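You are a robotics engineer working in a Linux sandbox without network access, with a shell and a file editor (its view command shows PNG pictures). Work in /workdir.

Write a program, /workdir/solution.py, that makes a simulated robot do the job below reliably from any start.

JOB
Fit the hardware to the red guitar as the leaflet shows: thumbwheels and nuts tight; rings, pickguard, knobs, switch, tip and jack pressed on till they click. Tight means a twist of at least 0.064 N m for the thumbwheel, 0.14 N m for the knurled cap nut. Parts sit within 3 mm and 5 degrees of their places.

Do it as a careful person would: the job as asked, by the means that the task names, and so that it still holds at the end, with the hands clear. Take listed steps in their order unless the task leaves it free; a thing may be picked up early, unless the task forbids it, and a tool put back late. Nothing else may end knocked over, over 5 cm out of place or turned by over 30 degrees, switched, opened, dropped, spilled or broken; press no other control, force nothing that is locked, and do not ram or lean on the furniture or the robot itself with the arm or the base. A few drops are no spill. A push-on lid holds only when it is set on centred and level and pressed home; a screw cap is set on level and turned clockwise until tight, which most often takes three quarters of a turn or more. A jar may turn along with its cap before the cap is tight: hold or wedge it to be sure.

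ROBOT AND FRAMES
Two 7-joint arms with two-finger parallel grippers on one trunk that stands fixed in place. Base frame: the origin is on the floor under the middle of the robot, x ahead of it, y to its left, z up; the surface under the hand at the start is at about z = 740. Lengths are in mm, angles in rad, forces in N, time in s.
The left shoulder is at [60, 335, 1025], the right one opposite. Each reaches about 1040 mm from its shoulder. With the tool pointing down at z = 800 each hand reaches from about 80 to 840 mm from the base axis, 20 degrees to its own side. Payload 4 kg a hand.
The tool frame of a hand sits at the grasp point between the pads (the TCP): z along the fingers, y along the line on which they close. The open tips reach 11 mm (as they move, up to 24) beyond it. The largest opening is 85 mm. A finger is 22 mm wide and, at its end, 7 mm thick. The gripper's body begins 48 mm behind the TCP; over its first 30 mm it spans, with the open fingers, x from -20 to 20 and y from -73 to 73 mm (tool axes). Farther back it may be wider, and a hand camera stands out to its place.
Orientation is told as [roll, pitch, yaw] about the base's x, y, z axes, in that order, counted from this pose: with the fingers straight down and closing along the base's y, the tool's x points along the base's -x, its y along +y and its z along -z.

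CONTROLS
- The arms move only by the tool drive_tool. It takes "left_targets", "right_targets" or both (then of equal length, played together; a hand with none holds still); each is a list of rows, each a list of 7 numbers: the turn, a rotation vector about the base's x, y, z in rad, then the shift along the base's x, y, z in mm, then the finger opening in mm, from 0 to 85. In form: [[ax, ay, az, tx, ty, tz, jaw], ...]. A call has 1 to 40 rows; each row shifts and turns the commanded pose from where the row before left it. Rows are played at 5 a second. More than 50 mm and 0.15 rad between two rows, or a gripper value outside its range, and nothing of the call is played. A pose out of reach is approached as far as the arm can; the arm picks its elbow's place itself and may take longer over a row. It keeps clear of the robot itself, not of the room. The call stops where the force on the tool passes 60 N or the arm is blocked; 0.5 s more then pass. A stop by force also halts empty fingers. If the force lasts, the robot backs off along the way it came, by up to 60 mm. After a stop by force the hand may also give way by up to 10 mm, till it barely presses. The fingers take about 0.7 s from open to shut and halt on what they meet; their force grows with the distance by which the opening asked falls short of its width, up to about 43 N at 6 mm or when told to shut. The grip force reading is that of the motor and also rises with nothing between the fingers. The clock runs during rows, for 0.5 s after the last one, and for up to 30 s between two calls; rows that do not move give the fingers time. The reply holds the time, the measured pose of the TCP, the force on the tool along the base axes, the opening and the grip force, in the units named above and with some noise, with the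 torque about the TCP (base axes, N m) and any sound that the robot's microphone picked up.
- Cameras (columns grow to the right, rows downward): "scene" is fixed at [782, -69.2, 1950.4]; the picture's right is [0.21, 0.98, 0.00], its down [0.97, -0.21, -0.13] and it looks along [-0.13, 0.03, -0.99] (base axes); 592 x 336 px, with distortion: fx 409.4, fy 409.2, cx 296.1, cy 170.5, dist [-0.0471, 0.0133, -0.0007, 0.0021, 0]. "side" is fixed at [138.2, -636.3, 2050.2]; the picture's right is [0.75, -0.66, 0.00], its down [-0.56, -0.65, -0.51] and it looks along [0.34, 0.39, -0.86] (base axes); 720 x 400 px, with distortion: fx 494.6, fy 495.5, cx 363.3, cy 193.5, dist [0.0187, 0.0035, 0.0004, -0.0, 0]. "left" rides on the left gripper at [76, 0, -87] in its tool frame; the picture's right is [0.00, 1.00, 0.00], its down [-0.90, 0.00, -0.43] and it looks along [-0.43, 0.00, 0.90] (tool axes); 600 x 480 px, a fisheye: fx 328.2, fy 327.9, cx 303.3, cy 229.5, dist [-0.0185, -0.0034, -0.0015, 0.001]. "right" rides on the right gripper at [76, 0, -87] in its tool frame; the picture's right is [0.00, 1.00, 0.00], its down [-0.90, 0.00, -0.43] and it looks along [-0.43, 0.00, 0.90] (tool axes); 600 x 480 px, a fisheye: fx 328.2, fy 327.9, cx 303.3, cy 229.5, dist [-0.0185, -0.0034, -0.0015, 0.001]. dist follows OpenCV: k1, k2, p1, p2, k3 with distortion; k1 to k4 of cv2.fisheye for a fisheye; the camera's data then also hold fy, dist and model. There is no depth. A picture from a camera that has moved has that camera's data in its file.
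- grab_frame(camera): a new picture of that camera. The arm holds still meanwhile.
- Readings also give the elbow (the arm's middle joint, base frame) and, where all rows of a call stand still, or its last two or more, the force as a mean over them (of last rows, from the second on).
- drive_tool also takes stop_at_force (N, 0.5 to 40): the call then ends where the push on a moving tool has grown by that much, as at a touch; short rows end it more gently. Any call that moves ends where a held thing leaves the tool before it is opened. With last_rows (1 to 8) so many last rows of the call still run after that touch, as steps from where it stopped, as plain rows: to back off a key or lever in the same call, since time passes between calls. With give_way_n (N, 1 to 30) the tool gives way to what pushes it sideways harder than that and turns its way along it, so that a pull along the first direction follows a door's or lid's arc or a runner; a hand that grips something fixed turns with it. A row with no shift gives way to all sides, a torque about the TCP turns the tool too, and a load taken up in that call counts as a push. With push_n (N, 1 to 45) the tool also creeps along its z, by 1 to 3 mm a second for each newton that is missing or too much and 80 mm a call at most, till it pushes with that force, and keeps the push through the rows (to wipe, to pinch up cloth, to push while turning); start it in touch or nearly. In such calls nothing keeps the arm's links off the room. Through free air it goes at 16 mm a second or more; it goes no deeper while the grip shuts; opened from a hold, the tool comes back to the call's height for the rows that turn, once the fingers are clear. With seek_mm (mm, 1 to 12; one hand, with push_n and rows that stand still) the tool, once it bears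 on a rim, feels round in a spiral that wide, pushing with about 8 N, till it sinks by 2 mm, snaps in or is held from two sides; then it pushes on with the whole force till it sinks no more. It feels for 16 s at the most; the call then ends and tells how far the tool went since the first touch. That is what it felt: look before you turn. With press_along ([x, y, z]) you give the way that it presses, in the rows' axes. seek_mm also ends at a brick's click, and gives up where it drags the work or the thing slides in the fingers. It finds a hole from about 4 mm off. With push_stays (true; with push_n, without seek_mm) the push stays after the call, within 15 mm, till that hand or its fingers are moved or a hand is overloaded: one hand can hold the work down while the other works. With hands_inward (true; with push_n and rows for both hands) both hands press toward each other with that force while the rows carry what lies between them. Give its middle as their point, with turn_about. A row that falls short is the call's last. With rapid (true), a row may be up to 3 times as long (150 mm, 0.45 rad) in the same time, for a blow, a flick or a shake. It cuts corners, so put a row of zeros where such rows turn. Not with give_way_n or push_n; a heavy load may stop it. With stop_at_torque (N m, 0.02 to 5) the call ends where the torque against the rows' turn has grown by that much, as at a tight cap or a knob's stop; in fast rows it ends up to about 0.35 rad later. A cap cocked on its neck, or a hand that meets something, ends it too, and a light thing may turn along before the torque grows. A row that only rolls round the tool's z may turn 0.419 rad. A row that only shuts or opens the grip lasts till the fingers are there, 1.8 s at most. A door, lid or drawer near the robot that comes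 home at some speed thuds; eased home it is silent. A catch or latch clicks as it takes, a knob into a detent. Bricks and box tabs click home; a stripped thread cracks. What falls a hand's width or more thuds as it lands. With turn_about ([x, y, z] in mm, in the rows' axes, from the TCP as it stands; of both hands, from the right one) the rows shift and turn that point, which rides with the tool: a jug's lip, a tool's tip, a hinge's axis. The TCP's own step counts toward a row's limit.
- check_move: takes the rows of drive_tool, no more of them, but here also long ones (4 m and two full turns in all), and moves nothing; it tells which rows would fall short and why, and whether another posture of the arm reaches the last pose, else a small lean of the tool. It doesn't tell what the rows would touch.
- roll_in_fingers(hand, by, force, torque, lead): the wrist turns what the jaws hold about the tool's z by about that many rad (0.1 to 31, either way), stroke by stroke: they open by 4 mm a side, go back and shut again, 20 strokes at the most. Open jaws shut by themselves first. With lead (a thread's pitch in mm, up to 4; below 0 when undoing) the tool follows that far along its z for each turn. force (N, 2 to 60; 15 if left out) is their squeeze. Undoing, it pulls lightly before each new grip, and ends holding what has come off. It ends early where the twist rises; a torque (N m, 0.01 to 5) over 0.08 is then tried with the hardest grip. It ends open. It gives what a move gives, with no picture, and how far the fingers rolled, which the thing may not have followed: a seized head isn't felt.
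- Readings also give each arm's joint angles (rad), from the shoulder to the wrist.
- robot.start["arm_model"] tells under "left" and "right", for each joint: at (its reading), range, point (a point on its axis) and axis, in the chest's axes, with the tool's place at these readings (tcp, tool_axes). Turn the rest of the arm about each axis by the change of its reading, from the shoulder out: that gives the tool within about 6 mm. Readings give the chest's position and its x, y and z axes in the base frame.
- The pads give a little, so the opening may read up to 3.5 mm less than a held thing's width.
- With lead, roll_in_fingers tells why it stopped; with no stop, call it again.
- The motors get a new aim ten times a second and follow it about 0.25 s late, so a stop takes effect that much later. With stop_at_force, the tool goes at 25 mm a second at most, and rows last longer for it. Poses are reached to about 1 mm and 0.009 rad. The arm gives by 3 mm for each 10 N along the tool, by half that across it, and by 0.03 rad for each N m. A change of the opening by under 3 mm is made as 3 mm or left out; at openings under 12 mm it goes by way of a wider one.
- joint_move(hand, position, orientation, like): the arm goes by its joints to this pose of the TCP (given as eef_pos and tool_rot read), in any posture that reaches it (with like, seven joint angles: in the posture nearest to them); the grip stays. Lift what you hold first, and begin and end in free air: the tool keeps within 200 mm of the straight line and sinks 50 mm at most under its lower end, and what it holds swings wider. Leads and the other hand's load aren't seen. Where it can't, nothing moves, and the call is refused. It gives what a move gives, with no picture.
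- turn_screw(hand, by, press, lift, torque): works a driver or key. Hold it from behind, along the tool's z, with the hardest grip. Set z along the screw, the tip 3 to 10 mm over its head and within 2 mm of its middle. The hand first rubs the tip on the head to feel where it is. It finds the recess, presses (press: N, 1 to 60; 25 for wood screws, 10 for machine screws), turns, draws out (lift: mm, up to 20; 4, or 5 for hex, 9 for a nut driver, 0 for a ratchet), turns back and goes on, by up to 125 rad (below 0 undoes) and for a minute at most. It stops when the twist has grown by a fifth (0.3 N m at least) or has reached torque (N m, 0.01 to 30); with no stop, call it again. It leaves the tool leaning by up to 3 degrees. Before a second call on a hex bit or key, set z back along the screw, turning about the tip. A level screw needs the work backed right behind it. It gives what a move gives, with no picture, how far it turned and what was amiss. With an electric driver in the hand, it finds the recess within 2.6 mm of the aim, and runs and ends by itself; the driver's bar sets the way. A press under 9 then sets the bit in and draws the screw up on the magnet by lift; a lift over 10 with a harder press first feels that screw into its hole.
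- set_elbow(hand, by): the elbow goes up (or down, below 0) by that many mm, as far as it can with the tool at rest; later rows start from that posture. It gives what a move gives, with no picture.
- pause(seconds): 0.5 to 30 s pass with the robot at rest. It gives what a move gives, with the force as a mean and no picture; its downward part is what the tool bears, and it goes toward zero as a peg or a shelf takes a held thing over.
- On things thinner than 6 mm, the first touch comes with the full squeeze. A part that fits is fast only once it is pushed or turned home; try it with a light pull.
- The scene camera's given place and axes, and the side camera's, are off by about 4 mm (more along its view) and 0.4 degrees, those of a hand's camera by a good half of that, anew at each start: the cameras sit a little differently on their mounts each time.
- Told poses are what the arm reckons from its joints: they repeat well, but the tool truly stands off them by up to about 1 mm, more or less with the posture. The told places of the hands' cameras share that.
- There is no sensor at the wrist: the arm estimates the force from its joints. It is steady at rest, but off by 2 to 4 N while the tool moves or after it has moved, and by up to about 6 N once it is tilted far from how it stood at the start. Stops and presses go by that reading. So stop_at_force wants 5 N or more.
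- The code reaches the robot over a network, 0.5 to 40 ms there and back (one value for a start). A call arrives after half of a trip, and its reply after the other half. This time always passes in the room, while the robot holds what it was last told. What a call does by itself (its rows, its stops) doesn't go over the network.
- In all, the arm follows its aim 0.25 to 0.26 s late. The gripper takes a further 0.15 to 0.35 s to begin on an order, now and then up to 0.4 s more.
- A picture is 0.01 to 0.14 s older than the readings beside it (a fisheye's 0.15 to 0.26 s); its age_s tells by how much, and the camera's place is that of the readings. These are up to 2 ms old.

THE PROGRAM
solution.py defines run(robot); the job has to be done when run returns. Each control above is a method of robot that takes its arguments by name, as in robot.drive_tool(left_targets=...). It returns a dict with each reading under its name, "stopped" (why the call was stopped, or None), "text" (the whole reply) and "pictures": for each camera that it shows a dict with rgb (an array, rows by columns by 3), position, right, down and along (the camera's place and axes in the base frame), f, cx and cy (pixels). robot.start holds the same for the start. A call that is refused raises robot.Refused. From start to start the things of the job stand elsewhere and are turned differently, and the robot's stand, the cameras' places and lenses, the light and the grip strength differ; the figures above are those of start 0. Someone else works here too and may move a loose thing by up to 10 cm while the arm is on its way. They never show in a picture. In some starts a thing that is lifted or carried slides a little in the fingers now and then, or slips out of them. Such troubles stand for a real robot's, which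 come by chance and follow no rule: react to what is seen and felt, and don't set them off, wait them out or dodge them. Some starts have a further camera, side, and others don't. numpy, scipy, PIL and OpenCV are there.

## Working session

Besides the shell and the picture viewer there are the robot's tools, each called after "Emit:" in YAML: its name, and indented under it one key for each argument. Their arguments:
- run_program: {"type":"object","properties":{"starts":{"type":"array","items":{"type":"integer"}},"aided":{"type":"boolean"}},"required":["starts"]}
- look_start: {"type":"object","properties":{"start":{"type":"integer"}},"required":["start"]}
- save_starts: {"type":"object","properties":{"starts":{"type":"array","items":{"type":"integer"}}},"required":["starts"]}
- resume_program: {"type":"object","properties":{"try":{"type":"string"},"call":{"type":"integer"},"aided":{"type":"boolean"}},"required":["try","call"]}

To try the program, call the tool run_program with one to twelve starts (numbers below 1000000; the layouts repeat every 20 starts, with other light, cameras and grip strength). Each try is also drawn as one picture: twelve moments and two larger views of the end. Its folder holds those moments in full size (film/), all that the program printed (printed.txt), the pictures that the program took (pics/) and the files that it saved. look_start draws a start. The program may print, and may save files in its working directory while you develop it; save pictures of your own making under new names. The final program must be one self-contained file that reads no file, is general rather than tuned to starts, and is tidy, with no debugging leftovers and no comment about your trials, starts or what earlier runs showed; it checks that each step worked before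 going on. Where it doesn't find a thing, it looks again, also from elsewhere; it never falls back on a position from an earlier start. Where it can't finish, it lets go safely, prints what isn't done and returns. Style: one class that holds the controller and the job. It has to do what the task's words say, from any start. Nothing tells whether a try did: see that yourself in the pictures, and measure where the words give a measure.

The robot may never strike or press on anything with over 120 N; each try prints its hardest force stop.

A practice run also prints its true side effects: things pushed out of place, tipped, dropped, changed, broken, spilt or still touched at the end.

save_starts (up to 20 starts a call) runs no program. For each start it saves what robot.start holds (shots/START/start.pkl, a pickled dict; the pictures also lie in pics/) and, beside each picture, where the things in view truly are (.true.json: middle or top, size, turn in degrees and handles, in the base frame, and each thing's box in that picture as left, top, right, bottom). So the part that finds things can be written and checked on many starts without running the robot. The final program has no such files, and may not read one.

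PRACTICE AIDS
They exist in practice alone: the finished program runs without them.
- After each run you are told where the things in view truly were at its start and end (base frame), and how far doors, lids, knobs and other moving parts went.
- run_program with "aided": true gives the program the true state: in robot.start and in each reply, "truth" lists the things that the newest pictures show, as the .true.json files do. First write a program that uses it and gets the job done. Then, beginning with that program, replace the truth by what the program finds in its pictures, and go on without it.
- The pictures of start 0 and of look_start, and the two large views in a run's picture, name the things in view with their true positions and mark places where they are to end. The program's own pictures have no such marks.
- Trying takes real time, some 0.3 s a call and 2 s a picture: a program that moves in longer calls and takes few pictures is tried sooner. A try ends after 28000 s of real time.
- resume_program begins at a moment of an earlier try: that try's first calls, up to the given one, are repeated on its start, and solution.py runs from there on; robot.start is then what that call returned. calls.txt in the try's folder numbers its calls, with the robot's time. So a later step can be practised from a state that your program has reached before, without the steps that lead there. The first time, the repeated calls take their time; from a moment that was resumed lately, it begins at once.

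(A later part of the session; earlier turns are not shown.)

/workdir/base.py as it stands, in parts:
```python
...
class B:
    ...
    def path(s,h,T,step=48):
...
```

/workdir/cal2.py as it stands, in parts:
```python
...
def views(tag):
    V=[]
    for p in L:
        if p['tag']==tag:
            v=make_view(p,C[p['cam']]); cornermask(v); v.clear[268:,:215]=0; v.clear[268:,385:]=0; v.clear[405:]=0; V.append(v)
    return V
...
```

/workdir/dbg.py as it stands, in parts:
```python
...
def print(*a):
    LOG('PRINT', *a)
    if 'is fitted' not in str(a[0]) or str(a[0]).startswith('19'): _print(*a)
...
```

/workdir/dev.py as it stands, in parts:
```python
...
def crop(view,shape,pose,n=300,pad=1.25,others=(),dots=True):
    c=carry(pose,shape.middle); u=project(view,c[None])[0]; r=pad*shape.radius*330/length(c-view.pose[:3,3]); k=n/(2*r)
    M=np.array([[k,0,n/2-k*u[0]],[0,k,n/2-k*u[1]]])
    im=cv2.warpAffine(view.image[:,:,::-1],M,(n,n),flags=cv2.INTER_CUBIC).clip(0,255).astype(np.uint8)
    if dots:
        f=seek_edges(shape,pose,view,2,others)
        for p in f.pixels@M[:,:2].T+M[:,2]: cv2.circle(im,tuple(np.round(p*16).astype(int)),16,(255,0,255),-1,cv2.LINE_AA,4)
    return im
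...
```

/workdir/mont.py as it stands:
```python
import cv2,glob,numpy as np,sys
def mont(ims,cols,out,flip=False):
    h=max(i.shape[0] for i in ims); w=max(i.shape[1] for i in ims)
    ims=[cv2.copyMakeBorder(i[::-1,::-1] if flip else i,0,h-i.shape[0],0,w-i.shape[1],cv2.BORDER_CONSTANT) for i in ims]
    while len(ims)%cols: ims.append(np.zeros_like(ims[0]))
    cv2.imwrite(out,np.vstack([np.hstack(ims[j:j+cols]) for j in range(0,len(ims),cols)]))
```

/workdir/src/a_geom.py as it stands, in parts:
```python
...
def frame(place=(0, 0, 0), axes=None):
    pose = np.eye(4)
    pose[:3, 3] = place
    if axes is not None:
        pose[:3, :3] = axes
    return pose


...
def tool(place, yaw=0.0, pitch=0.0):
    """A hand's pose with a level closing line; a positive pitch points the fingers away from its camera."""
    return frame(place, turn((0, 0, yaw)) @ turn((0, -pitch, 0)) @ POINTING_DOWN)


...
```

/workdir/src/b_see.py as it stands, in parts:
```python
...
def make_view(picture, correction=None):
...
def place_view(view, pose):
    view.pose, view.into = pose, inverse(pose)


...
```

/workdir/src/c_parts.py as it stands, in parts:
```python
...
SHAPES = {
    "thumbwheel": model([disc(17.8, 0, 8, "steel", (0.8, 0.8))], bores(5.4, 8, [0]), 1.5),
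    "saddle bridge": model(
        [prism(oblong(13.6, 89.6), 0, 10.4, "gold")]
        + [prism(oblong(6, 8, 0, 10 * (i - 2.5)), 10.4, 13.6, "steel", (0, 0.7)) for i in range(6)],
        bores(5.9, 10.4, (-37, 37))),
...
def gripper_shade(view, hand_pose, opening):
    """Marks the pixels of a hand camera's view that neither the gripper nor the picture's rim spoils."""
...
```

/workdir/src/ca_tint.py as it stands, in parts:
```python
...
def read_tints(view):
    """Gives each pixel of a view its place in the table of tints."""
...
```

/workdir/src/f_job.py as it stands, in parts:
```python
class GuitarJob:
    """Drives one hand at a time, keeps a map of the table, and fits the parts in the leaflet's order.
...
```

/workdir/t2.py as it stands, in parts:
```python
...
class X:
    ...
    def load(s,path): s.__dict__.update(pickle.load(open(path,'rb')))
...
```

Emit:
run_program:
  starts: [20,21,22,23,24,25,26,27,28,29,30,34]

```text
start 20: the program ran to its end; ended at 2329 s after 1122 calls; force stops 0; side effects: none; picture: runs/022_start20/film.png
truly, at the start (base frame, mm): painted guitar middle [676.0, -52.0, 773.0], turned -89.0 degrees; covered pickup middle [501.0, 391.0, 763.0], turned 115.0 degrees; twin-coil pickup middle [653.0, 370.0, 763.0], turned -128.0 degrees; slim pickup middle [534.0, 260.0, 763.0], turned -54.0 degrees; control plate middle [711.0, 218.0, 764.0], turned 0.0 degrees; saddle bridge middle [556.0, -325.0, 755.0], turned -90.0 degrees; tailpiece bar middle [875.0, -352.0, 748.0], turned -148.0 degrees; pickup ring middle [693.0, 498.0, 744.0], turned -87.0 degrees; pickup ring middle [654.0, 292.0, 752.0], turned -90.0 degrees; control knob middle [639.0, -385.0, 756.0], turned -90.0 degrees; control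 knob middle [743.0, -406.0, 756.0], turned -174.0 degrees; control knob middle [522.0, -551.0, 748.0], turned 158.0 degrees; pickguard middle [813.0, 311.0, 752.0], turned -166.0 degrees; thumbwheel middle [558.0, -366.0, 752.0], turned 158.0 degrees; knurled cap nut middle [803.0, -448.0, 755.0], turned -134.0 degrees; thumbwheel middle [580.0, -430.0, 752.0], turned -153.0 degrees
truly, at the end (base frame, mm): painted guitar middle [675.0, -54.0, 773.0], turned -88.0 degrees; covered pickup middle [673.0, 33.0, 781.0], turned 92.0 degrees; twin-coil pickup middle [676.0, -78.0, 781.0], turned -89.0 degrees; slim pickup middle [674.0, -22.0, 781.0], turned -89.0 degrees; control plate middle [566.0, -149.0, 787.0], turned -88.0 degrees; saddle bridge middle [677.0, -127.0, 799.0], turned -88.0 degrees; tailpiece bar middle [678.0, -173.0, 792.0], turned -88.0 degrees; pickup ring middle [676.0, -77.0, 788.0], turned -89.0 degrees; pickup ring middle [673.0, 33.0, 788.0], turned -89.0 degrees; control knob middle [564.0, -99.0, 801.0], turned -73.0 degrees; control knob middle [568.0, -199.0, 801.0], turned -136.0 degrees; control knob middle [566.0, -149.0, 801.0], turned -159.0 degrees; pickguard middle [588.0, 14.0, 790.0], turned -88.0 degrees; thumbwheel middle [714.0, -126.0, 788.0], turned 168.0 degrees; knurled cap nut middle [637.0, -174.0, 803.0], turned -50.0 degrees; thumbwheel middle [640.0, -128.0, 788.0], turned -132.0 degrees
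The switch tip: it has slid in the fingers
The switch tip: it has slid in the fingers
The switch tip: it has slid in the fingers
The switch tip: it has slid in the fingers
The switch tip: it has slid in the fingers
The switch tip: it has slid in the fingers
The switch tip: it has slid in the fingers
The switch tip: it has slid in the fingers
The switch tip: it has slid in the fingers
The switch tip: it has slid in the fingers
The switch tip: it has slid in the fingers
The switch tip: it has slid in the fingers
The switch tip: it has slid in the fingers
The switch tip: it has slid in the fingers
Not done (the switch tip could not be fitted): switch tip

start 21: the program ran to its end; ended at 1685 s after 706 calls; force stops 0; side effects: none; picture: runs/022_start21/film.png
truly, at the start (base frame, mm): painted guitar middle [465.0, -98.0, 773.0], turned -88.0 degrees; covered pickup middle [302.0, 419.0, 755.0], turned -27.0 degrees; twin-coil pickup middle [288.0, 241.0, 762.0], turned -75.0 degrees; slim pickup middle [266.0, 155.0, 755.0], turned 11.0 degrees; control plate middle [511.0, 168.0, 764.0], turned 0.0 degrees; saddle bridge middle [419.0, -366.0, 755.0], turned -102.0 degrees; tailpiece bar middle [333.0, -466.0, 756.0], turned -76.0 degrees; pickup ring middle [481.0, 333.0, 752.0], turned -52.0 degrees; pickup ring middle [454.0, 242.0, 752.0], turned -90.0 degrees; control knob middle [439.0, -435.0, 756.0], turned -90.0 degrees; control knob middle [633.0, -410.0, 748.0], turned -154.0 degrees; control knob middle [635.0, -469.0, 748.0], turned 144.0 degrees; pickguard middle [612.0, 367.0, 749.0], turned -105.0 degrees; thumbwheel middle [346.0, -417.0, 752.0], turned -132.0 degrees; knurled cap nut middle [342.0, -594.0, 747.0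], turned 61.0 degrees; thumbwheel middle [474.0, -601.0, 744.0], turned 104.0 degrees
truly, at the end (base frame, mm): painted guitar middle [460.0, -102.0, 773.0], turned -89.0 degrees; covered pickup middle [458.0, -17.0, 781.0], turned -89.0 degrees; twin-coil pickup middle [461.0, -126.0, 781.0], turned -89.0 degrees; slim pickup middle [460.0, -71.0, 781.0], turned -88.0 degrees; control plate middle [351.0, -197.0, 787.0], turned -89.0 degrees; saddle bridge middle [461.0, -176.0, 799.0], turned -89.0 degrees; tailpiece bar middle [462.0, -222.0, 792.0], turned -89.0 degrees; pickup ring middle [460.0, -126.0, 788.0], turned -88.0 degrees; pickup ring middle [458.0, -16.0, 788.0], turned -89.0 degrees; control knob middle [351.0, -247.0, 801.0], turned 0.0 degrees; control knob middle [351.0, -197.0, 801.0], turned -48.0 degrees; control knob middle [350.0, -147.0, 801.0], turned -108.0 degrees; pickguard middle [373.0, -34.0, 790.0], turned -89.0 degrees; thumbwheel middle [498.0, -175.0, 788.0], turned -132.0 degrees; knurled cap nut middle [421.0, -223.0, 803.0], turned 125.0 degrees; thumbwheel middle [424.0, -177.0, 788.0], turned -161.0 degrees
The thumbwheel: it is no longer where it was seen
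19 of 19: the switch tip is fitted

start 22: the program ran to its end; ended at 1835 s after 784 calls; force stops 0; side effects: none; picture: runs/022_start22/film.png
truly, at the start (base frame, mm): painted guitar middle [594.0, 41.0, 773.0], turned -87.0 degrees; covered pickup middle [459.0, 530.0, 760.0], turned 160.0 degrees; twin-coil pickup middle [466.0, 406.0, 763.0], turned -144.0 degrees; slim pickup middle [662.0, 308.0, 763.0], turned 152.0 degrees; control plate middle [865.0, 399.0, 757.0], turned -105.0 degrees; saddle bridge middle [470.0, -357.0, 755.0], turned -88.0 degrees; tailpiece bar middle [828.0, -273.0, 748.0], turned 106.0 degrees; pickup ring middle [576.0, 507.0, 752.0], turned -15.0 degrees; pickup ring middle [604.0, 392.0, 752.0], turned -90.0 degrees; control knob middle [589.0, -285.0, 756.0], turned -90.0 degrees; control knob middle [543.0, -275.0, 756.0], turned 104.0 degrees; control knob middle [686.0, -414.0, 748.0], turned 177.0 degrees; pickguard middle [713.0, 435.0, 754.0], turned -90.0 degrees; thumbwheel middle [659.0, -283.0, 752.0], turned 122.0 degrees; knurled cap nut middle [514.0, -422.0, 747.0], turned -49.0 degrees; thumbwheel middle [539.0, -313.0, 752.0], turned -9.0 degrees
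truly, at the end (base frame, mm): painted guitar middle [593.0, 40.0, 773.0], turned -88.0 degrees; covered pickup middle [589.0, 126.0, 781.0], turned 92.0 degrees; twin-coil pickup middle [594.0, 16.0, 781.0], turned -88.0 degrees; slim pickup middle [592.0, 72.0, 781.0], turned 92.0 degrees; control plate middle [486.0, -56.0, 787.0], turned -88.0 degrees; saddle bridge middle [596.0, -34.0, 799.0], turned -87.0 degrees; tailpiece bar middle [598.0, -80.0, 792.0], turned 93.0 degrees; pickup ring middle [589.0, 126.0, 788.0], turned -88.0 degrees; pickup ring middle [594.0, 16.0, 788.0], turned -87.0 degrees; control knob middle [488.0, -106.0, 801.0], turned -55.0 degrees; control knob middle [486.0, -56.0, 801.0], turned 138.0 degrees; control knob middle [484.0, -6.0, 801.0], turned -146.0 degrees; pickguard middle [505.0, 106.0, 790.0], turned -88.0 degrees; thumbwheel middle [559.0, -35.0, 788.0], turned 126.0 degrees; knurled cap nut middle [556.0, -81.0, 803.0], turned -32.0 degrees; thumbwheel middle [633.0, -32.0, 788.0], turned 33.0 degrees
The tailpiece bar: it is no longer where it was seen
The cap nut: it slipped out of the fingers
19 of 19: the switch tip is fitted

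start 23: the program ran to its end; ended at 1861 s after 849 calls; force stops 0; side effects: none; picture: runs/022_start23/film.png
truly, at the start (base frame, mm): painted guitar middle [635.0, 39.0, 773.0], turned -87.0 degrees; covered pickup middle [742.0, 525.0, 759.0], turned -81.0 degrees; twin-coil pickup middle [551.0, 410.0, 763.0], turned -11.0 degrees; slim pickup middle [507.0, 552.0, 755.0], turned 54.0 degrees; control plate middle [650.0, 312.0, 764.0], turned -178.0 degrees; saddle bridge middle [651.0, -423.0, 747.0], turned 89.0 degrees; tailpiece bar middle [711.0, -225.0, 756.0], turned -90.0 degrees; pickup ring middle [609.0, 534.0, 749.0], turned 143.0 degrees; pickup ring middle [637.0, 384.0, 752.0], turned -87.0 degrees; control knob middle [639.0, -285.0, 756.0], turned -90.0 degrees; control knob middle [553.0, -344.0, 756.0], turned -88.0 degrees; control knob middle [524.0, -302.0, 756.0], turned 178.0 degrees; pickguard middle [807.0, 384.0, 750.0], turned -169.0 degrees; thumbwheel middle [557.0, -438.0, 744.0], turned 20.0 degrees; knurled cap nut middle [771.0, -317.0, 755.0], turned 38.0 degrees; thumbwheel middle [512.0, -264.0, 752.0], turned -25.0 degrees
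truly, at the end (base frame, mm): painted guitar middle [631.0, 40.0, 773.0], turned -86.0 degrees; covered pickup middle [625.0, 126.0, 781.0], turned -86.0 degrees; twin-coil pickup middle [633.0, 17.0, 781.0], turned 94.0 degrees; slim pickup middle [629.0, 71.0, 781.0], turned 94.0 degrees; control plate middle [527.0, -59.0, 787.0], turned -86.0 degrees; saddle bridge middle [636.0, -33.0, 799.0], turned 94.0 degrees; tailpiece bar middle [639.0, -79.0, 792.0], turned -85.0 degrees; pickup ring middle [625.0, 127.0, 788.0], turned 94.0 degrees; pickup ring middle [633.0, 17.0, 788.0], turned -86.0 degrees; control knob middle [524.0, -10.0, 801.0], turned -39.0 degrees; control knob middle [531.0, -109.0, 801.0], turned -57.0 degrees; control knob middle [527.0, -59.0, 801.0], turned -160.0 degrees; pickguard middle [542.0, 104.0, 790.0], turned -86.0 degrees; thumbwheel middle [673.0, -30.0, 788.0], turned 34.0 degrees; knurled cap nut middle [599.0, -82.0, 803.0], turned 11.0 degrees; thumbwheel middle [600.0, -36.0, 788.0], turned -20.0 degrees
The cap nut: it slipped out of the fingers
The covered pickup: the fingers did not close on it
The switch tip: it has slid in the fingers
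19 of 19: the switch tip is fitted

start 24: the program ran to its end; ended at 1869 s after 814 calls; force stops 0; side effects: none; picture: runs/022_start24/film.png
truly, at the start (base frame, mm): painted guitar middle [625.0, -2.0, 773.0], turned -90.0 degrees; covered pickup middle [459.0, 478.0, 759.0], turned -84.0 degrees; twin-coil pickup middle [563.0, 487.0, 759.0], turned 167.0 degrees; slim pickup middle [440.0, 366.0, 763.0], turned -35.0 degrees; control plate middle [640.0, 262.0, 764.0], turned -1.0 degrees; saddle bridge middle [535.0, -278.0, 755.0], turned 127.0 degrees; tailpiece bar middle [488.0, -444.0, 748.0], turned 84.0 degrees; pickup ring middle [871.0, 365.0, 744.0], turned -41.0 degrees; pickup ring middle [585.0, 338.0, 752.0], turned -91.0 degrees; control knob middle [589.0, -335.0, 756.0], turned -90.0 degrees; control knob middle [784.0, -357.0, 748.0], turned -167.0 degrees; control knob middle [534.0, -520.0, 748.0], turned -160.0 degrees; pickguard middle [670.0, 452.0, 752.0], turned -108.0 degrees; thumbwheel middle [477.0, -335.0, 752.0], turned -90.0 degrees; knurled cap nut middle [608.0, -450.0, 747.0], turned -81.0 degrees; thumbwheel middle [586.0, -375.0, 752.0], turned 67.0 degrees
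truly, at the end (base frame, mm): painted guitar middle [625.0, -3.0, 773.0], turned -90.0 degrees; covered pickup middle [626.0, 83.0, 781.0], turned -91.0 degrees; twin-coil pickup middle [625.0, -27.0, 781.0], turned 90.0 degrees; slim pickup middle [626.0, 28.0, 781.0], turned 90.0 degrees; control plate middle [514.0, -95.0, 787.0], turned -90.0 degrees; saddle bridge middle [626.0, -76.0, 799.0], turned 89.0 degrees; tailpiece bar middle [625.0, -122.0, 792.0], turned 90.0 degrees; pickup ring middle [625.0, -27.0, 788.0], turned -91.0 degrees; pickup ring middle [626.0, 83.0, 788.0], turned -91.0 degrees; control knob middle [514.0, -145.0, 801.0], turned -85.0 degrees; control knob middle [515.0, -45.0, 801.0], turned -67.0 degrees; control knob middle [514.0, -95.0, 801.0], turned -102.0 degrees; pickguard middle [541.0, 68.0, 790.0], turned -91.0 degrees; thumbwheel middle [588.0, -76.0, 788.0], turned -59.0 degrees; knurled cap nut middle [584.0, -122.0, 803.0], turned -136.0 degrees; thumbwheel middle [662.0, -77.0, 788.0], turned 44.0 degrees
The jack: it slipped out of the fingers
19 of 19: the switch tip is fitted

start 25: the program ran to its end; ended at 1796 s after 727 calls; force stops 0; side effects: none; picture: runs/022_start25/film.png
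truly, at the start (base frame, mm): painted guitar middle [585.0, 47.0, 773.0], turned -89.0 degrees; covered pickup middle [640.0, 307.0, 763.0], turned -120.0 degrees; twin-coil pickup middle [537.0, 308.0, 763.0], turned -114.0 degrees; slim pickup middle [506.0, 458.0, 763.0], turned -92.0 degrees; control plate middle [629.0, 590.0, 757.0], turned -176.0 degrees; saddle bridge middle [534.0, -225.0, 755.0], turned -94.0 degrees; tailpiece bar middle [675.0, -246.0, 756.0], turned 34.0 degrees; pickup ring middle [844.0, 404.0, 744.0], turned -59.0 degrees; pickup ring middle [604.0, 392.0, 752.0], turned -90.0 degrees; control knob middle [589.0, -285.0, 756.0], turned -90.0 degrees; control knob middle [663.0, -444.0, 748.0], turned 167.0 degrees; control knob middle [507.0, -415.0, 748.0], turned -103.0 degrees; pickguard middle [713.0, 435.0, 754.0], turned -90.0 degrees; thumbwheel middle [743.0, -224.0, 752.0], turned 158.0 degrees; knurled cap nut middle [640.0, -348.0, 755.0], turned -98.0 degrees; thumbwheel middle [468.0, -409.0, 744.0], turned 76.0 degrees
truly, at the end (base frame, mm): painted guitar middle [585.0, 46.0, 773.0], turned -89.0 degrees; covered pickup middle [584.0, 132.0, 781.0], turned -90.0 degrees; twin-coil pickup middle [585.0, 23.0, 781.0], turned -89.0 degrees; slim pickup middle [584.0, 77.0, 781.0], turned -89.0 degrees; control plate middle [475.0, -46.0, 787.0], turned -89.0 degrees; saddle bridge middle [586.0, -26.0, 799.0], turned -89.0 degrees; tailpiece bar middle [586.0, -72.0, 792.0], turned 91.0 degrees; pickup ring middle [585.0, 23.0, 788.0], turned -89.0 degrees; pickup ring middle [584.0, 133.0, 788.0], turned -90.0 degrees; control knob middle [476.0, -96.0, 801.0], turned -49.0 degrees; control knob middle [475.0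, -46.0, 801.0], turned -136.0 degrees; control knob middle [474.0, 4.0, 801.0], turned -86.0 degrees; pickguard middle [499.0, 115.0, 790.0], turned -89.0 degrees; thumbwheel middle [549.0, -28.0, 788.0], turned -38.0 degrees; knurled cap nut middle [545.0, -74.0, 803.0], turned -70.0 degrees; thumbwheel middle [623.0, -27.0, 788.0], turned 76.0 degrees
19 of 19: the switch tip is fitted

start 26: the program ran to its end; ended at 1726 s after 763 calls; force stops 0; side effects: none; picture: runs/022_start26/film.png
truly, at the start (base frame, mm): painted guitar middle [623.0, -47.0, 773.0], turned -89.0 degrees; covered pickup middle [671.0, 487.0, 755.0], turned -149.0 degrees; twin-coil pickup middle [487.0, 486.0, 755.0], turned -172.0 degrees; slim pickup middle [493.0, 293.0, 763.0], turned 172.0 degrees; control plate middle [710.0, 225.0, 764.0], turned -179.0 degrees; saddle bridge middle [475.0, -478.0, 754.0], turned 1.0 degrees; tailpiece bar middle [661.0, -325.0, 756.0], turned -90.0 degrees; pickup ring middle [851.0, 245.0, 744.0], turned 21.0 degrees; pickup ring middle [606.0, 287.0, 752.0], turned -88.0 degrees; control knob middle [589.0, -385.0, 756.0], turned -90.0 degrees; control knob middle [522.0, -403.0, 756.0], turned -155.0 degrees; control knob middle [542.0, -588.0, 748.0], turned 148.0 degrees; pickguard middle [714.0, 333.0, 754.0], turned -88.0 degrees; thumbwheel middle [687.0, -381.0, 752.0], turned 75.0 degrees; knurled cap nut middle [748.0, -374.0, 755.0], turned -115.0 degrees; thumbwheel middle [552.0, -360.0, 752.0], turned 9.0 degrees
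truly, at the end (base frame, mm): painted guitar middle [624.0, -47.0, 773.0], turned -88.0 degrees; covered pickup middle [622.0, 39.0, 781.0], turned -88.0 degrees; twin-coil pickup middle [624.0, -71.0, 781.0], turned -89.0 degrees; slim pickup middle [623.0, -16.0, 781.0], turned -88.0 degrees; control plate middle [515.0, -142.0, 787.0], turned -88.0 degrees; saddle bridge middle [626.0, -120.0, 799.0], turned -88.0 degrees; tailpiece bar middle [628.0, -166.0, 792.0], turned -88.0 degrees; pickup ring middle [624.0, -71.0, 788.0], turned 92.0 degrees; pickup ring middle [621.0, 39.0, 788.0], turned -89.0 degrees; control knob middle [515.0, -142.0, 801.0], turned -51.0 degrees; control knob middle [517.0, -192.0, 801.0], turned -122.0 degrees; control knob middle [514.0, -92.0, 801.0], turned -159.0 degrees; pickguard middle [537.0, 21.0, 790.0], turned -88.0 degrees; thumbwheel middle [589.0, -122.0, 788.0], turned 98.0 degrees; knurled cap nut middle [586.0, -168.0, 803.0], turned -105.0 degrees; thumbwheel middle [663.0, -120.0, 788.0], turned 40.0 degrees
The switch tip: it has slid in the fingers
The switch tip: it has slid in the fingers
19 of 19: the switch tip is fitted

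start 27: the program ran to its end; ended at 1966 s after 861 calls; force stops 0; side effects: none; picture: runs/022_start27/film.png
truly, at the start (base frame, mm): painted guitar middle [644.0, 96.0, 773.0], turned -89.0 degrees; covered pickup middle [498.0, 567.0, 760.0], turned -122.0 degrees; twin-coil pickup middle [543.0, 470.0, 763.0], turned -9.0 degrees; slim pickup middle [533.0, 380.0, 763.0], turned -69.0 degrees; control plate middle [685.0, 365.0, 764.0], turned -166.0 degrees; saddle bridge middle [809.0, -218.0, 754.0], turned 87.0 degrees; tailpiece bar middle [773.0, -163.0, 756.0], turned -64.0 degrees; pickup ring middle [631.0, 639.0, 744.0], turned 15.0 degrees; pickup ring middle [661.0, 436.0, 752.0], turned -86.0 degrees; control knob middle [639.0, -235.0, 756.0], turned -90.0 degrees; control knob middle [831.0, -262.0, 748.0], turned -98.0 degrees; control knob middle [636.0, -323.0, 756.0], turned 153.0 degrees; pickguard middle [870.0, 427.0, 746.0], turned 121.0 degrees; thumbwheel middle [538.0, -245.0, 752.0], turned 65.0 degrees; knurled cap nut middle [559.0, -339.0, 750.0], turned -3.0 degrees; thumbwheel middle [660.0, -391.0, 744.0], turned 13.0 degrees
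truly, at the end (base frame, mm): painted guitar middle [644.0, 96.0, 773.0], turned -89.0 degrees; covered pickup middle [643.0, 182.0, 781.0], turned -89.0 degrees; twin-coil pickup middle [645.0, 73.0, 781.0], turned 91.0 degrees; slim pickup middle [644.0, 128.0, 781.0], turned -89.0 degrees; control plate middle [535.0, 2.0, 787.0], turned -89.0 degrees; saddle bridge middle [645.0, 23.0, 799.0], turned 91.0 degrees; tailpiece bar middle [647.0, -23.0, 792.0], turned -89.0 degrees; pickup ring middle [643.0, 183.0, 788.0], turned 91.0 degrees; pickup ring middle [645.0, 73.0, 788.0], turned -89.0 degrees; control knob middle [534.0, 52.0, 801.0], turned -85.0 degrees; control knob middle [535.0, 2.0, 801.0], turned -16.0 degrees; control knob middle [536.0, -48.0, 801.0], turned -158.0 degrees; pickguard middle [558.0, 165.0, 790.0], turned -89.0 degrees; thumbwheel middle [608.0, 22.0, 788.0], turned 54.0 degrees; knurled cap nut middle [605.0, -24.0, 803.0], turned -86.0 degrees; thumbwheel middle [682.0, 23.0, 788.0], turned 22.0 degrees
The pickup ring: it slipped out of the fingers
The pickguard: the fingers did not close on it
The pickguard: the fingers did not close on it
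The pickguard: the fingers did not close on it
The pickguard: the fingers did not close on it
19 of 19: the switch tip is fitted

start 28: the program ran to its end; ended at 1583 s after 651 calls; force stops 0; side effects: none; picture: runs/022_start28/film.png
truly, at the start (base frame, mm): painted guitar middle [440.0, 115.0, 773.0], turned -90.0 degrees; covered pickup middle [298.0, 520.0, 763.0], turned 135.0 degrees; twin-coil pickup middle [482.0, 631.0, 755.0], turned -165.0 degrees; slim pickup middle [347.0, 421.0, 763.0], turned -48.0 degrees; control plate middle [718.0, 407.0, 757.0], turned 97.0 degrees; saddle bridge middle [313.0, -319.0, 755.0], turned -175.0 degrees; tailpiece bar middle [486.0, -180.0, 756.0], turned -5.0 degrees; pickup ring middle [549.0, 413.0, 752.0], turned -10.0 degrees; pickup ring middle [454.0, 442.0, 752.0], turned -90.0 degrees; control knob middle [439.0, -235.0, 756.0], turned -90.0 degrees; control knob middle [314.0, -184.0, 756.0], turned -45.0 degrees; control knob middle [540.0, -218.0, 756.0], turned -172.0 degrees; pickguard middle [655.0, 575.0, 746.0], turned 148.0 degrees; thumbwheel middle [531.0, -370.0, 744.0], turned 158.0 degrees; knurled cap nut middle [630.0, -266.0, 747.0], turned 157.0 degrees; thumbwheel middle [362.0, -232.0, 752.0], turned -50.0 degrees
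truly, at the end (base frame, mm): painted guitar middle [440.0, 114.0, 773.0], turned -90.0 degrees; covered pickup middle [439.0, 200.0, 781.0], turned 90.0 degrees; twin-coil pickup middle [440.0, 90.0, 781.0], turned -90.0 degrees; slim pickup middle [439.0, 145.0, 781.0], turned -90.0 degrees; control plate middle [329.0, 22.0, 787.0], turned -89.0 degrees; saddle bridge middle [440.0, 40.0, 799.0], turned -90.0 degrees; tailpiece bar middle [440.0, -6.0, 792.0], turned -90.0 degrees; pickup ring middle [440.0, 91.0, 788.0], turned 90.0 degrees; pickup ring middle [439.0, 201.0, 788.0], turned -90.0 degrees; control knob middle [330.0, -28.0, 801.0], turned -33.0 degrees; control knob middle [329.0, 22.0, 801.0], turned -26.0 degrees; control knob middle [329.0, 72.0, 801.0], turned -141.0 degrees; pickguard middle [354.0, 184.0, 790.0], turned -90.0 degrees; thumbwheel middle [403.0, 41.0, 788.0], turned -164.0 degrees; knurled cap nut middle [481.0, -5.0, 803.0], turned 164.0 degrees; thumbwheel middle [477.0, 41.0, 788.0], turned -21.0 degrees
19 of 19: the switch tip is fitted

start 29: the program ran to its end; ended at 1842 s after 792 calls; force stops 0; side effects: none; picture: runs/022_start29/film.png
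truly, at the start (base frame, mm): painted guitar middle [515.0, 46.0, 773.0], turned -91.0 degrees; covered pickup middle [323.0, 379.0, 755.0], turned -170.0 degrees; twin-coil pickup middle [611.0, 453.0, 763.0], turned 16.0 degrees; slim pickup middle [320.0, 511.0, 755.0], turned -6.0 degrees; control plate middle [549.0, 554.0, 757.0], turned -8.0 degrees; saddle bridge middle [399.0, -223.0, 755.0], turned -90.0 degrees; tailpiece bar middle [554.0, -223.0, 756.0], turned -90.0 degrees; pickup ring middle [399.0, 614.0, 744.0], turned -143.0 degrees; pickup ring middle [518.0, 385.0, 752.0], turned -88.0 degrees; control knob middle [482.0, -283.0, 756.0], turned -90.0 degrees; control knob middle [539.0, -307.0, 756.0], turned 80.0 degrees; control knob middle [361.0, -436.0, 748.0], turned -15.0 degrees; pickguard middle [798.0, 353.0, 746.0], turned -117.0 degrees; thumbwheel middle [357.0, -313.0, 752.0], turned 26.0 degrees; knurled cap nut middle [558.0, -264.0, 755.0], turned 76.0 degrees; thumbwheel middle [374.0, -383.0, 748.0], turned -179.0 degrees
truly, at the end (base frame, mm): painted guitar middle [515.0, 45.0, 773.0], turned -91.0 degrees; covered pickup middle [517.0, 132.0, 781.0], turned 90.0 degrees; twin-coil pickup middle [515.0, 21.0, 781.0], turned 89.0 degrees; slim pickup middle [516.0, 76.0, 781.0], turned 89.0 degrees; control plate middle [403.0, -45.0, 787.0], turned -91.0 degrees; saddle bridge middle [515.0, -28.0, 799.0], turned -91.0 degrees; tailpiece bar middle [514.0, -74.0, 792.0], turned -91.0 degrees; pickup ring middle [517.0, 131.0, 788.0], turned -90.0 degrees; pickup ring middle [515.0, 21.0, 788.0], turned -91.0 degrees; control knob middle [403.0, -45.0, 801.0], turned -54.0 degrees; control knob middle [402.0,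 -95.0, 801.0], turned 87.0 degrees; control knob middle [404.0, 5.0, 801.0], turned 31.0 degrees; pickguard middle [431.0, 116.0, 790.0], turned -91.0 degrees; thumbwheel middle [551.0, -29.0, 788.0], turned 26.0 degrees; knurled cap nut middle [554.0, -75.0, 803.0], turned 102.0 degrees; thumbwheel middle [477.0, -28.0, 788.0], turned 101.0 degrees
The switch: it slipped out of the fingers
The switch tip: it has slid in the fingers
19 of 19: the switch tip is fitted

start 30: the program ran to its end; ended at 1791 s after 757 calls; force stops 0; side effects: none; picture: runs/022_start30/film.png
truly, at the start (base frame, mm): painted guitar middle [606.0, 100.0, 773.0], turned -90.0 degrees; covered pickup middle [686.0, 618.0, 755.0], turned 59.0 degrees; twin-coil pickup middle [503.0, 641.0, 755.0], turned 86.0 degrees; slim pickup middle [477.0, 313.0, 749.0], turned 158.0 degrees; control plate middle [661.0, 368.0, 764.0], turned 0.0 degrees; saddle bridge middle [506.0, -175.0, 755.0], turned -90.0 degrees; tailpiece bar middle [615.0, -170.0, 756.0], turned 123.0 degrees; pickup ring middle [498.0, 478.0, 752.0], turned -44.0 degrees; pickup ring middle [604.0, 442.0, 752.0], turned -90.0 degrees; control knob middle [589.0, -235.0, 756.0], turned -90.0 degrees; control knob middle [716.0, -226.0, 756.0], turned -109.0 degrees; control knob middle [522.0, -351.0, 748.0], turned 178.0 degrees; pickguard middle [775.0, 461.0, 750.0], turned 140.0 degrees; thumbwheel middle [597.0, -279.0, 752.0], turned 170.0 degrees; knurled cap nut middle [729.0, -176.0, 755.0], turned -10.0 degrees; thumbwheel middle [550.0, -266.0, 752.0], turned 54.0 degrees
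truly, at the end (base frame, mm): painted guitar middle [606.0, 99.0, 773.0], turned -90.0 degrees; covered pickup middle [606.0, 185.0, 781.0], turned 90.0 degrees; twin-coil pickup middle [607.0, 75.0, 781.0], turned 90.0 degrees; slim pickup middle [606.0, 130.0, 781.0], turned 90.0 degrees; control plate middle [495.0, 7.0, 787.0], turned -90.0 degrees; saddle bridge middle [606.0, 26.0, 799.0], turned -90.0 degrees; tailpiece bar middle [605.0, -20.0, 792.0], turned 90.0 degrees; pickup ring middle [606.0, 186.0, 788.0], turned -90.0 degrees; pickup ring middle [606.0, 76.0, 788.0], turned -90.0 degrees; control knob middle [495.0, 7.0, 801.0], turned -76.0 degrees; control knob middle [495.0, -43.0, 801.0], turned -81.0 degrees; control knob middle [495.0, 57.0, 801.0], turned -149.0 degrees; pickguard middle [521.0, 170.0, 790.0], turned -90.0 degrees; thumbwheel middle [643.0, 26.0, 788.0], turned 144.0 degrees; knurled cap nut middle [565.0, -20.0, 803.0], turned -15.0 degrees; thumbwheel middle [569.0, 26.0, 788.0], turned 61.0 degrees
The switch tip: it has slid in the fingers
19 of 19: the switch tip is fitted

start 34: the program ran to its end; ended at 2269 s after 1105 calls; force stops 0; side effects: none; picture: runs/022_start34/film.png
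truly, at the start (base frame, mm): painted guitar middle [646.0, -56.0, 773.0], turned -90.0 degrees; covered pickup middle [553.0, 197.0, 763.0], turned -86.0 degrees; twin-coil pickup middle [608.0, 494.0, 755.0], turned -132.0 degrees; slim pickup middle [946.0, 240.0, 755.0], turned 126.0 degrees; control plate middle [695.0, 204.0, 764.0], turned -1.0 degrees; saddle bridge middle [509.0, -340.0, 755.0], turned 97.0 degrees; tailpiece bar middle [711.0, -325.0, 756.0], turned -90.0 degrees; pickup ring middle [726.0, 454.0, 744.0], turned -102.0 degrees; pickup ring middle [640.0, 280.0, 752.0], turned -91.0 degrees; control knob middle [639.0, -385.0, 756.0], turned -90.0 degrees; control knob middle [736.0, -407.0, 756.0], turned -89.0 degrees; control knob middle [706.0, -449.0, 756.0], turned 133.0 degrees; pickguard middle [750.0, 320.0, 754.0], turned -91.0 degrees; thumbwheel middle [521.0, -441.0, 752.0], turned -113.0 degrees; knurled cap nut middle [763.0, -450.0, 755.0], turned 76.0 degrees; thumbwheel middle [601.0, -553.0, 744.0], turned -89.0 degrees
truly, at the end (base frame, mm): painted guitar middle [644.0, -60.0, 773.0], turned -90.0 degrees; covered pickup middle [645.0, 26.0, 781.0], turned -90.0 degrees; twin-coil pickup middle [645.0, -84.0, 781.0], turned -90.0 degrees; slim pickup middle [645.0, -29.0, 781.0], turned 90.0 degrees; control plate middle [533.0, -152.0, 787.0], turned -90.0 degrees; saddle bridge middle [644.0, -134.0, 799.0], turned 90.0 degrees; tailpiece bar middle [644.0, -179.0, 792.0], turned -91.0 degrees; pickup ring middle [644.0, 26.0, 788.0], turned -90.0 degrees; pickup ring middle [644.0, -84.0, 788.0], turned -90.0 degrees; control knob middle [533.0, -102.0, 801.0], turned -69.0 degrees; control knob middle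 [532.0, -202.0, 801.0], turned -63.0 degrees; control knob middle [533.0, -152.0, 801.0], turned 174.0 degrees; pickguard middle [559.0, 10.0, 790.0], turned -90.0 degrees; thumbwheel middle [607.0, -134.0, 788.0], turned -75.0 degrees; knurled cap nut middle [603.0, -180.0, 803.0], turned 136.0 degrees; thumbwheel middle [681.0, -134.0, 788.0], turned -22.0 degrees
The pickguard: it is no longer where it was seen
The switch tip: it has slid in the fingers
The switch tip: it has slid in the fingers
The switch tip: it has slid in the fingers
The switch tip: it has slid in the fingers
The switch tip: it has slid in the fingers
The switch tip: it has slid in the fingers
The switch tip: it has slid in the fingers
The switch tip: it has slid in the fingers
The switch tip: it has slid in the fingers
The switch tip: it has slid in the fingers
The switch tip: it has slid in the fingers
The switch tip: it has slid in the fingers
The switch tip: it has slid in the fingers
The switch tip: it has slid in the fingers
Not done (the switch tip could not be fitted): switch tip
```

```bash
cd /workdir
cat > lg.sh <<'EOF'
#!/bin/bash
# lg.sh run start step [lines]
awk -v s="STEP $3 " 'index($0,"== STEP"){p=index($0,s)>0} p' /workdir/runs/$1_start$2/dbg.txt | cut -c1-${5:-190} | head -${4:-60}
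EOF
chmod +x lg.sh; ./lg.sh 022 20 19 28; grep -h -A200 "STEP 19" runs/022_start*/dbg.txt | grep -E "load slid" | awk '{print $5,$6}' | tr '\n' ';'
```

```text
676 1635 == STEP 19 switch tip cpu 41.04
686 1662  inspect switch tip [705.6 -365.8 753.4] y-157 t89 s0.31 -> switch tip [705.9 -369.4 754.3] y-45 t90 s0.27 [5.3 7.3 7.5 4.7 -7.3] ['switc t90 y-179 0.06']
686 1662  pick right pitch -0.00 cost 0.05 open 26.60 to [662.7 -375.2 754.3]
693 1673    width 11.60 held [-10.5 0.0 18.9]
698 1679    load slid 0.14 0.39 [-0.1 0.0 -0.0] [-0.0 -0.0 -0.0]
701 1685    set down switch tip [667.3 -365.6 754.3] y30 t90 s2.00
710 1697  inspect switch tip [667.3 -365.6 754.3] y30 t90 s2.00 -> switch tip [667.5 -365.7 754.3] y30 t90 s0.27 [6.0 7.3 8.2 2.5 -10.6] ['switc t90 y-114 0.26']
710 1697  pick right pitch 30.00 cost 2.35 open 26.60 to [487.2 -206.2 740.0]
717 1710    width 11.60 held [-8.2 0.0 28.3]
722 1718    load slid 1.37 0.68 [-0.2 -0.5 1.3] [0.6 3.3 1.1]
725 1724    set down switch tip [488.3 -205.8 750.0] y60 t0 s2.00
732 1738  inspect switch tip [488.3 -205.8 750.0] y60 t0 s2.00 -> switch tip [487.1 -205.0 750.0] y57 t0 s0.33 [6.4 6.0 9.0 -10.0 -11.2] ['switc t178 y25 0.11']
732 1738  pick left pitch -11.46 cost 1.34 open 26.60 to seat
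740 1762    width 12.00 held [-1.5 0.0 31.9]
745 1768    load slid 9.83 0.49 [8.6 0.1 4.7] [-0.9 2.0 -0.2]
745 1768 PRINT The switch tip: it has slid in the fingers
749 1773    load slid 0.20 0.43 [0.1 0.1 0.1] [0.0 -0.1 0.0]
752 1779    set down switch tip [643.3 241.8 758.0] y45 t0 s2.00
761 1792  inspect switch tip [643.3 241.8 758.0] y45 t0 s2.00 -> switch tip [644.2 242.5 758.0] y43 t0 s0.32 [5.1 7.2 8.8 -10.0 -6.2] ['switc t179 y-101 0.12']
761 1792  pick left pitch -11.46 cost 1.32 open 26.60 to seat
768 1804    width 12.00 held [-2.3 0.0 32.0]
773 1810    load slid 10.00 0.48 [8.9 -0.1 4.7] [0.6 2.1 0.1]
773 1810 PRINT The switch tip: it has slid in the fingers
777 1814    load slid 0.32 0.39 [0.2 0.1 0.1] [-0.0 -0.5 -0.0]
780 1819    set down switch tip [658.3 234.8 758.0] y105 t0 s2.00
789 1833  inspect switch tip [658.3 234.8 758.0] y105 t0 s2.00 -> switch tip [658.3 234.3 758.0] y107 t0 s0.32 [5.5 7.0 8.6 -10.0 -6.9] ['switc t178 y-109 0.11']
789 1833  pick left pitch -11.46 cost 1.32 open 26.60 to seat
796 1846    width 12.00 held [-1.1 0.0 32.2]
0.14 0.39;1.37 0.68;9.83 0.49;0.20 0.43;10.00 0.48;0.32 0.39;9.75 0.47;0.16 0.41;9.76 0.50;0.08 0.41;10.04 0.46;0.25 0.43;9.76 0.53;0.57 0.45;9.35 0.48;0.11 0.40;10.00 0.52;1.37 0.59;9.94 0.53;0.24 0.40;10.44 0.49;0.14 0.36;9.06 0.52;0.19 0.42;10.22 0.54;0.12 0.45;10.14 0.48;1.25 0.61;9.72 0.51;0.01 0.43;0.86 0.50;0.55 0.41;0.16 0.44;0.45 0.64;0.36 0.32;0.62 0.41;1.89 0.50;0.36 0.42;8.84 0.41;1.66 0.65;0.86 0.50;0.34 0.40;0.15 0.58;0.90 0.47;1.08 0.41;0.15 0.38;0.35 0.46;1.18 0.62;0.99 0.35;0.14 0.39;0.19 0.45;0.95 0.49;0.36 0.49;6.71 0.43;0.25 0.45;0.76 0.38;7.12 0.51;0.10 0.41;0.85 0.37;0.12 0.42;0.18 0.62;0.96 0.44;0.23 0.37;2.33 0.52;0.34 0.63;0.75 0.65;0.48 0.79;9.81 0.54;0.23 0.56;0.66 0.43;0.23 0.40;1.47 0.45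;0.85 0.40;8.04 0.41;0.28 0.45;0.16 0.44;0.13 0.44;0.04 0.55;0.29 0.51;10.42 0.55;0.12 0.38;9.96 0.56;0.09 0.38;9.44 0.55;1.01 0.56;9.76 0.54;0.23 0.40;10.27 0.56;1.64 0.48;9.88 0.53;1.42 0.51;9.76 0.53;1.50 0.51;9.91 0.50;0.12 0.38;10.03 0.55;0.23 0.40;10.14 0.52;1.30 0.55;10.04 0.54;0.13 0.38;9.79 0.55;0.53 0.44;9.82 0.53;0.35 0.41;10.32 0.50;1.03 0.52;
```

```bash
cd /workdir && cat >> dev.py <<'EOF'
import json
def runviews(run,start):
    d='/workdir/runs/%s_start%d'%(run,start); return d,{v['n']:v for v in pickle.load(open(d+'/views.pkl','rb'))}
def loadview(d,m):
    f='%s/pics/%03d_%s'%(d,m['n'],m['hand']); p=json.load(open(f+'.json')); p['rgb']=cv2.imread(f+'.png')[:,:,::-1]
    v=make_view(p); place_view(v,m['pose']); gripper_shade(v,m['tool'],m['jaw']); read_tints(v); v.tool=m['tool']; v.meta=m; return v
def loadjob(d,call):
    J=GuitarJob(SimpleNamespace(start={})); vars(J).update(pickle.load(open(d+'/static.pkl','rb'))); vars(J).update(pickle.load(open(d+'/state%d.pkl'%call,'rb'))); return J
EOF
cat > q1.py <<'EOF'
from dev import *
d,V=runviews('022',20); print([n for n in V if 676<n<780])
ims=[]
sh=SHAPES['switch tip']
for n in (722,745,749,773):
    v=loadview(d,V[n]); ims.append(crop(v,sh,v.tool@V[n]['load'][1],300,2.5))
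P=frame((667.5,-365.7,754.3))@frame(-sh.middle)
for n in [n for n in V if 701<n<717]:
    v=loadview(d,V[n]); ims.append(crop(v,sh,P,300,1.6,dots=False))
P=frame((705.9,-369.4,754.3))@frame(-sh.middle)
for n in [n for n in V if 676<n<693]:
    v=loadview(d,V[n]); ims.append(crop(v,sh,P,300,1.6,dots=False))
mont(ims,5,'v/a.png')
EOF
python q1.py; ls runs/022_start20/pics | wc -l; du -sh runs; df -h /workdir | tail -1
```

```text
[682, 686, 690, 698, 706, 710, 714, 722, 730, 732, 737, 745, 749, 757, 761, 765, 773, 777]
448
2.2G	runs
/dev/vda        252G  4.1G   78G   6% /Traceback (most recent call last):
  File "/workdir/q1.py", line 6, in <module>
    v=loadview(d,V[n]); ims.append(crop(v,sh,v.tool@V[n]['load'][1],300,2.5))
  File "/workdir/dev.py", line 29, in loadview
    f='%s/pics/%03d_%s'%(d,m['n'],m['hand']); p=json.load(open(f+'.json')); p['rgb']=cv2.imread(f+'.png')[:,:,::-1]
                                                          ~~~~^^^^^^^^^^^
FileNotFoundError: [Errno 2] No such file or directory: '/workdir/runs/022_start20/pics/722_right.json'
```

View /workdir/v/a.png

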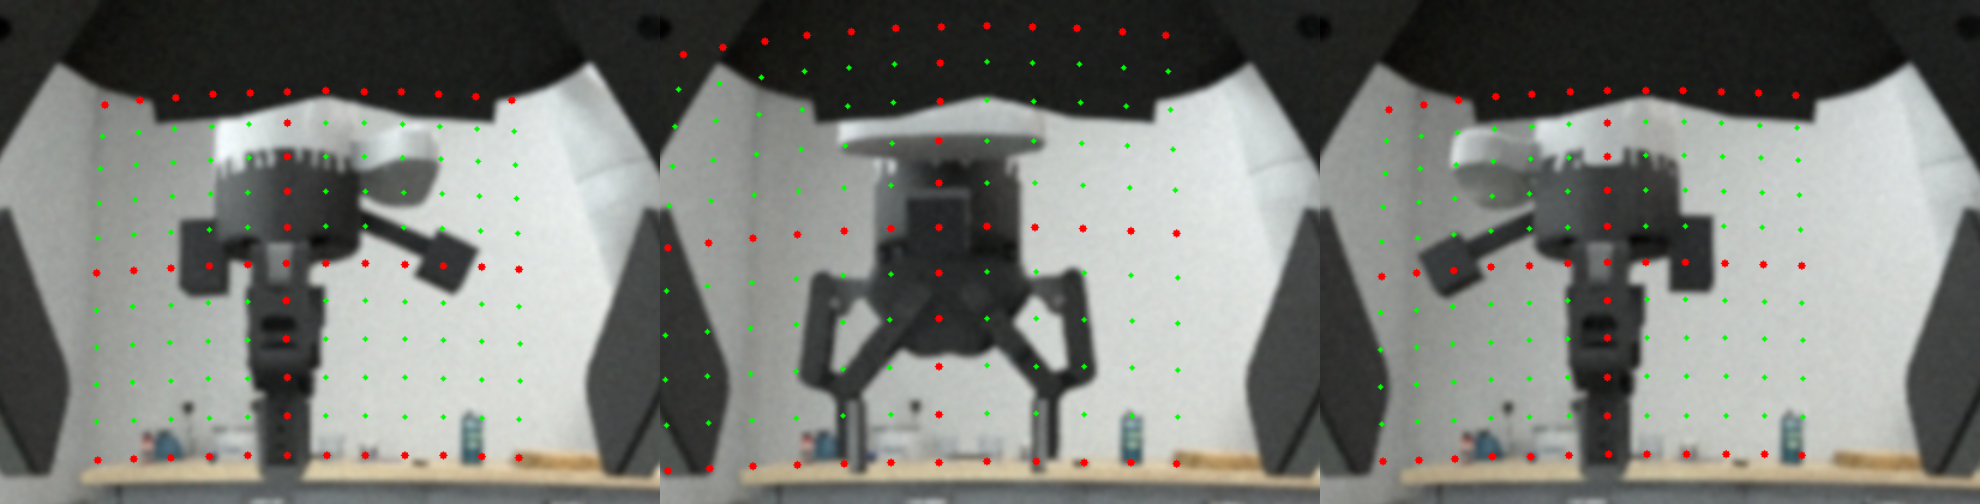

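```bash
cd /workdir && ls runs/022_start20/pics | grep png | sort -n | awk -F_ '$1>660 && $1<790' | tr '\n' ' '; grep -c . runs/022_start20/calls.txt; grep grab runs/022_start20/calls.txt | awk '$1>676 && $1<780{printf "%s ",$1}'; ls runs/022_start20/pics | grep png | sort -n | tail -2;  cat runs/022_start20/pics/$(ls runs/022_start20/pics | grep json | sort -n | tail -1) | tr -d ' \n' | cut -c1-400
```

```text
665_right.png 668_right.png 672_right.png 676_right.png 684_right.png 692_right.png 697_right.png 703_left.png 711_left.png 713_left.png 723_left.png 729_right.png 734_right.png 738_right.png 746_right.png 754_right.png 758_right.png 762_right.png 770_right.png 778_right.png 780_right.png 786_left.png 1122
682 686 690 698 706 710 714 722 730 732 737 745 749 757 761 765 773 777 1165_left.png
1169_left.png
{"position":[665.9,193.9,900.6],"right":[-0.9088,-0.4171,0.0036],"down":[-0.4033,0.8808,0.2482],"along":[-0.1066,0.2241,-0.9687],"f":328.2,"cx":303.3,"cy":229.5,"fy":327.9,"dist":[-0.0185,-0.0034,-0.0015,0.001],"model":"fisheye","age_s":0.231}
```

```bash
cd /workdir && python - <<'EOF'
s=open('dev.py').read()
s=s.replace("""    d='/workdir/runs/%s_start%d'%(run,start); return d,{v['n']:v for v in pickle.load(open(d+'/views.pkl','rb'))}""","""    d='/workdir/runs/%s_start%d'%(run,start); L=pickle.load(open(d+'/views.pkl','rb'))
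    F=sorted((f[:-4] for f in glob.glob(d+'/pics/*.png') if not os.path.basename(f).startswith('000')),key=lambda f:int(os.path.basename(f).split('_')[0]))
    for v,f in zip(L[::-1],F[::-1]): v['file']=f
    return d,{v['n']:v for v in L}""")
s=s.replace("f='%s/pics/%03d_%s'%(d,m['n'],m['hand']);","f=m['file'];")
open('dev.py','w').write(s)
EOF
python q1.py
```

```text
[682, 686, 690, 698, 706, 710, 714, 722, 730, 732, 737, 745, 749, 757, 761, 765, 773, 777]
```

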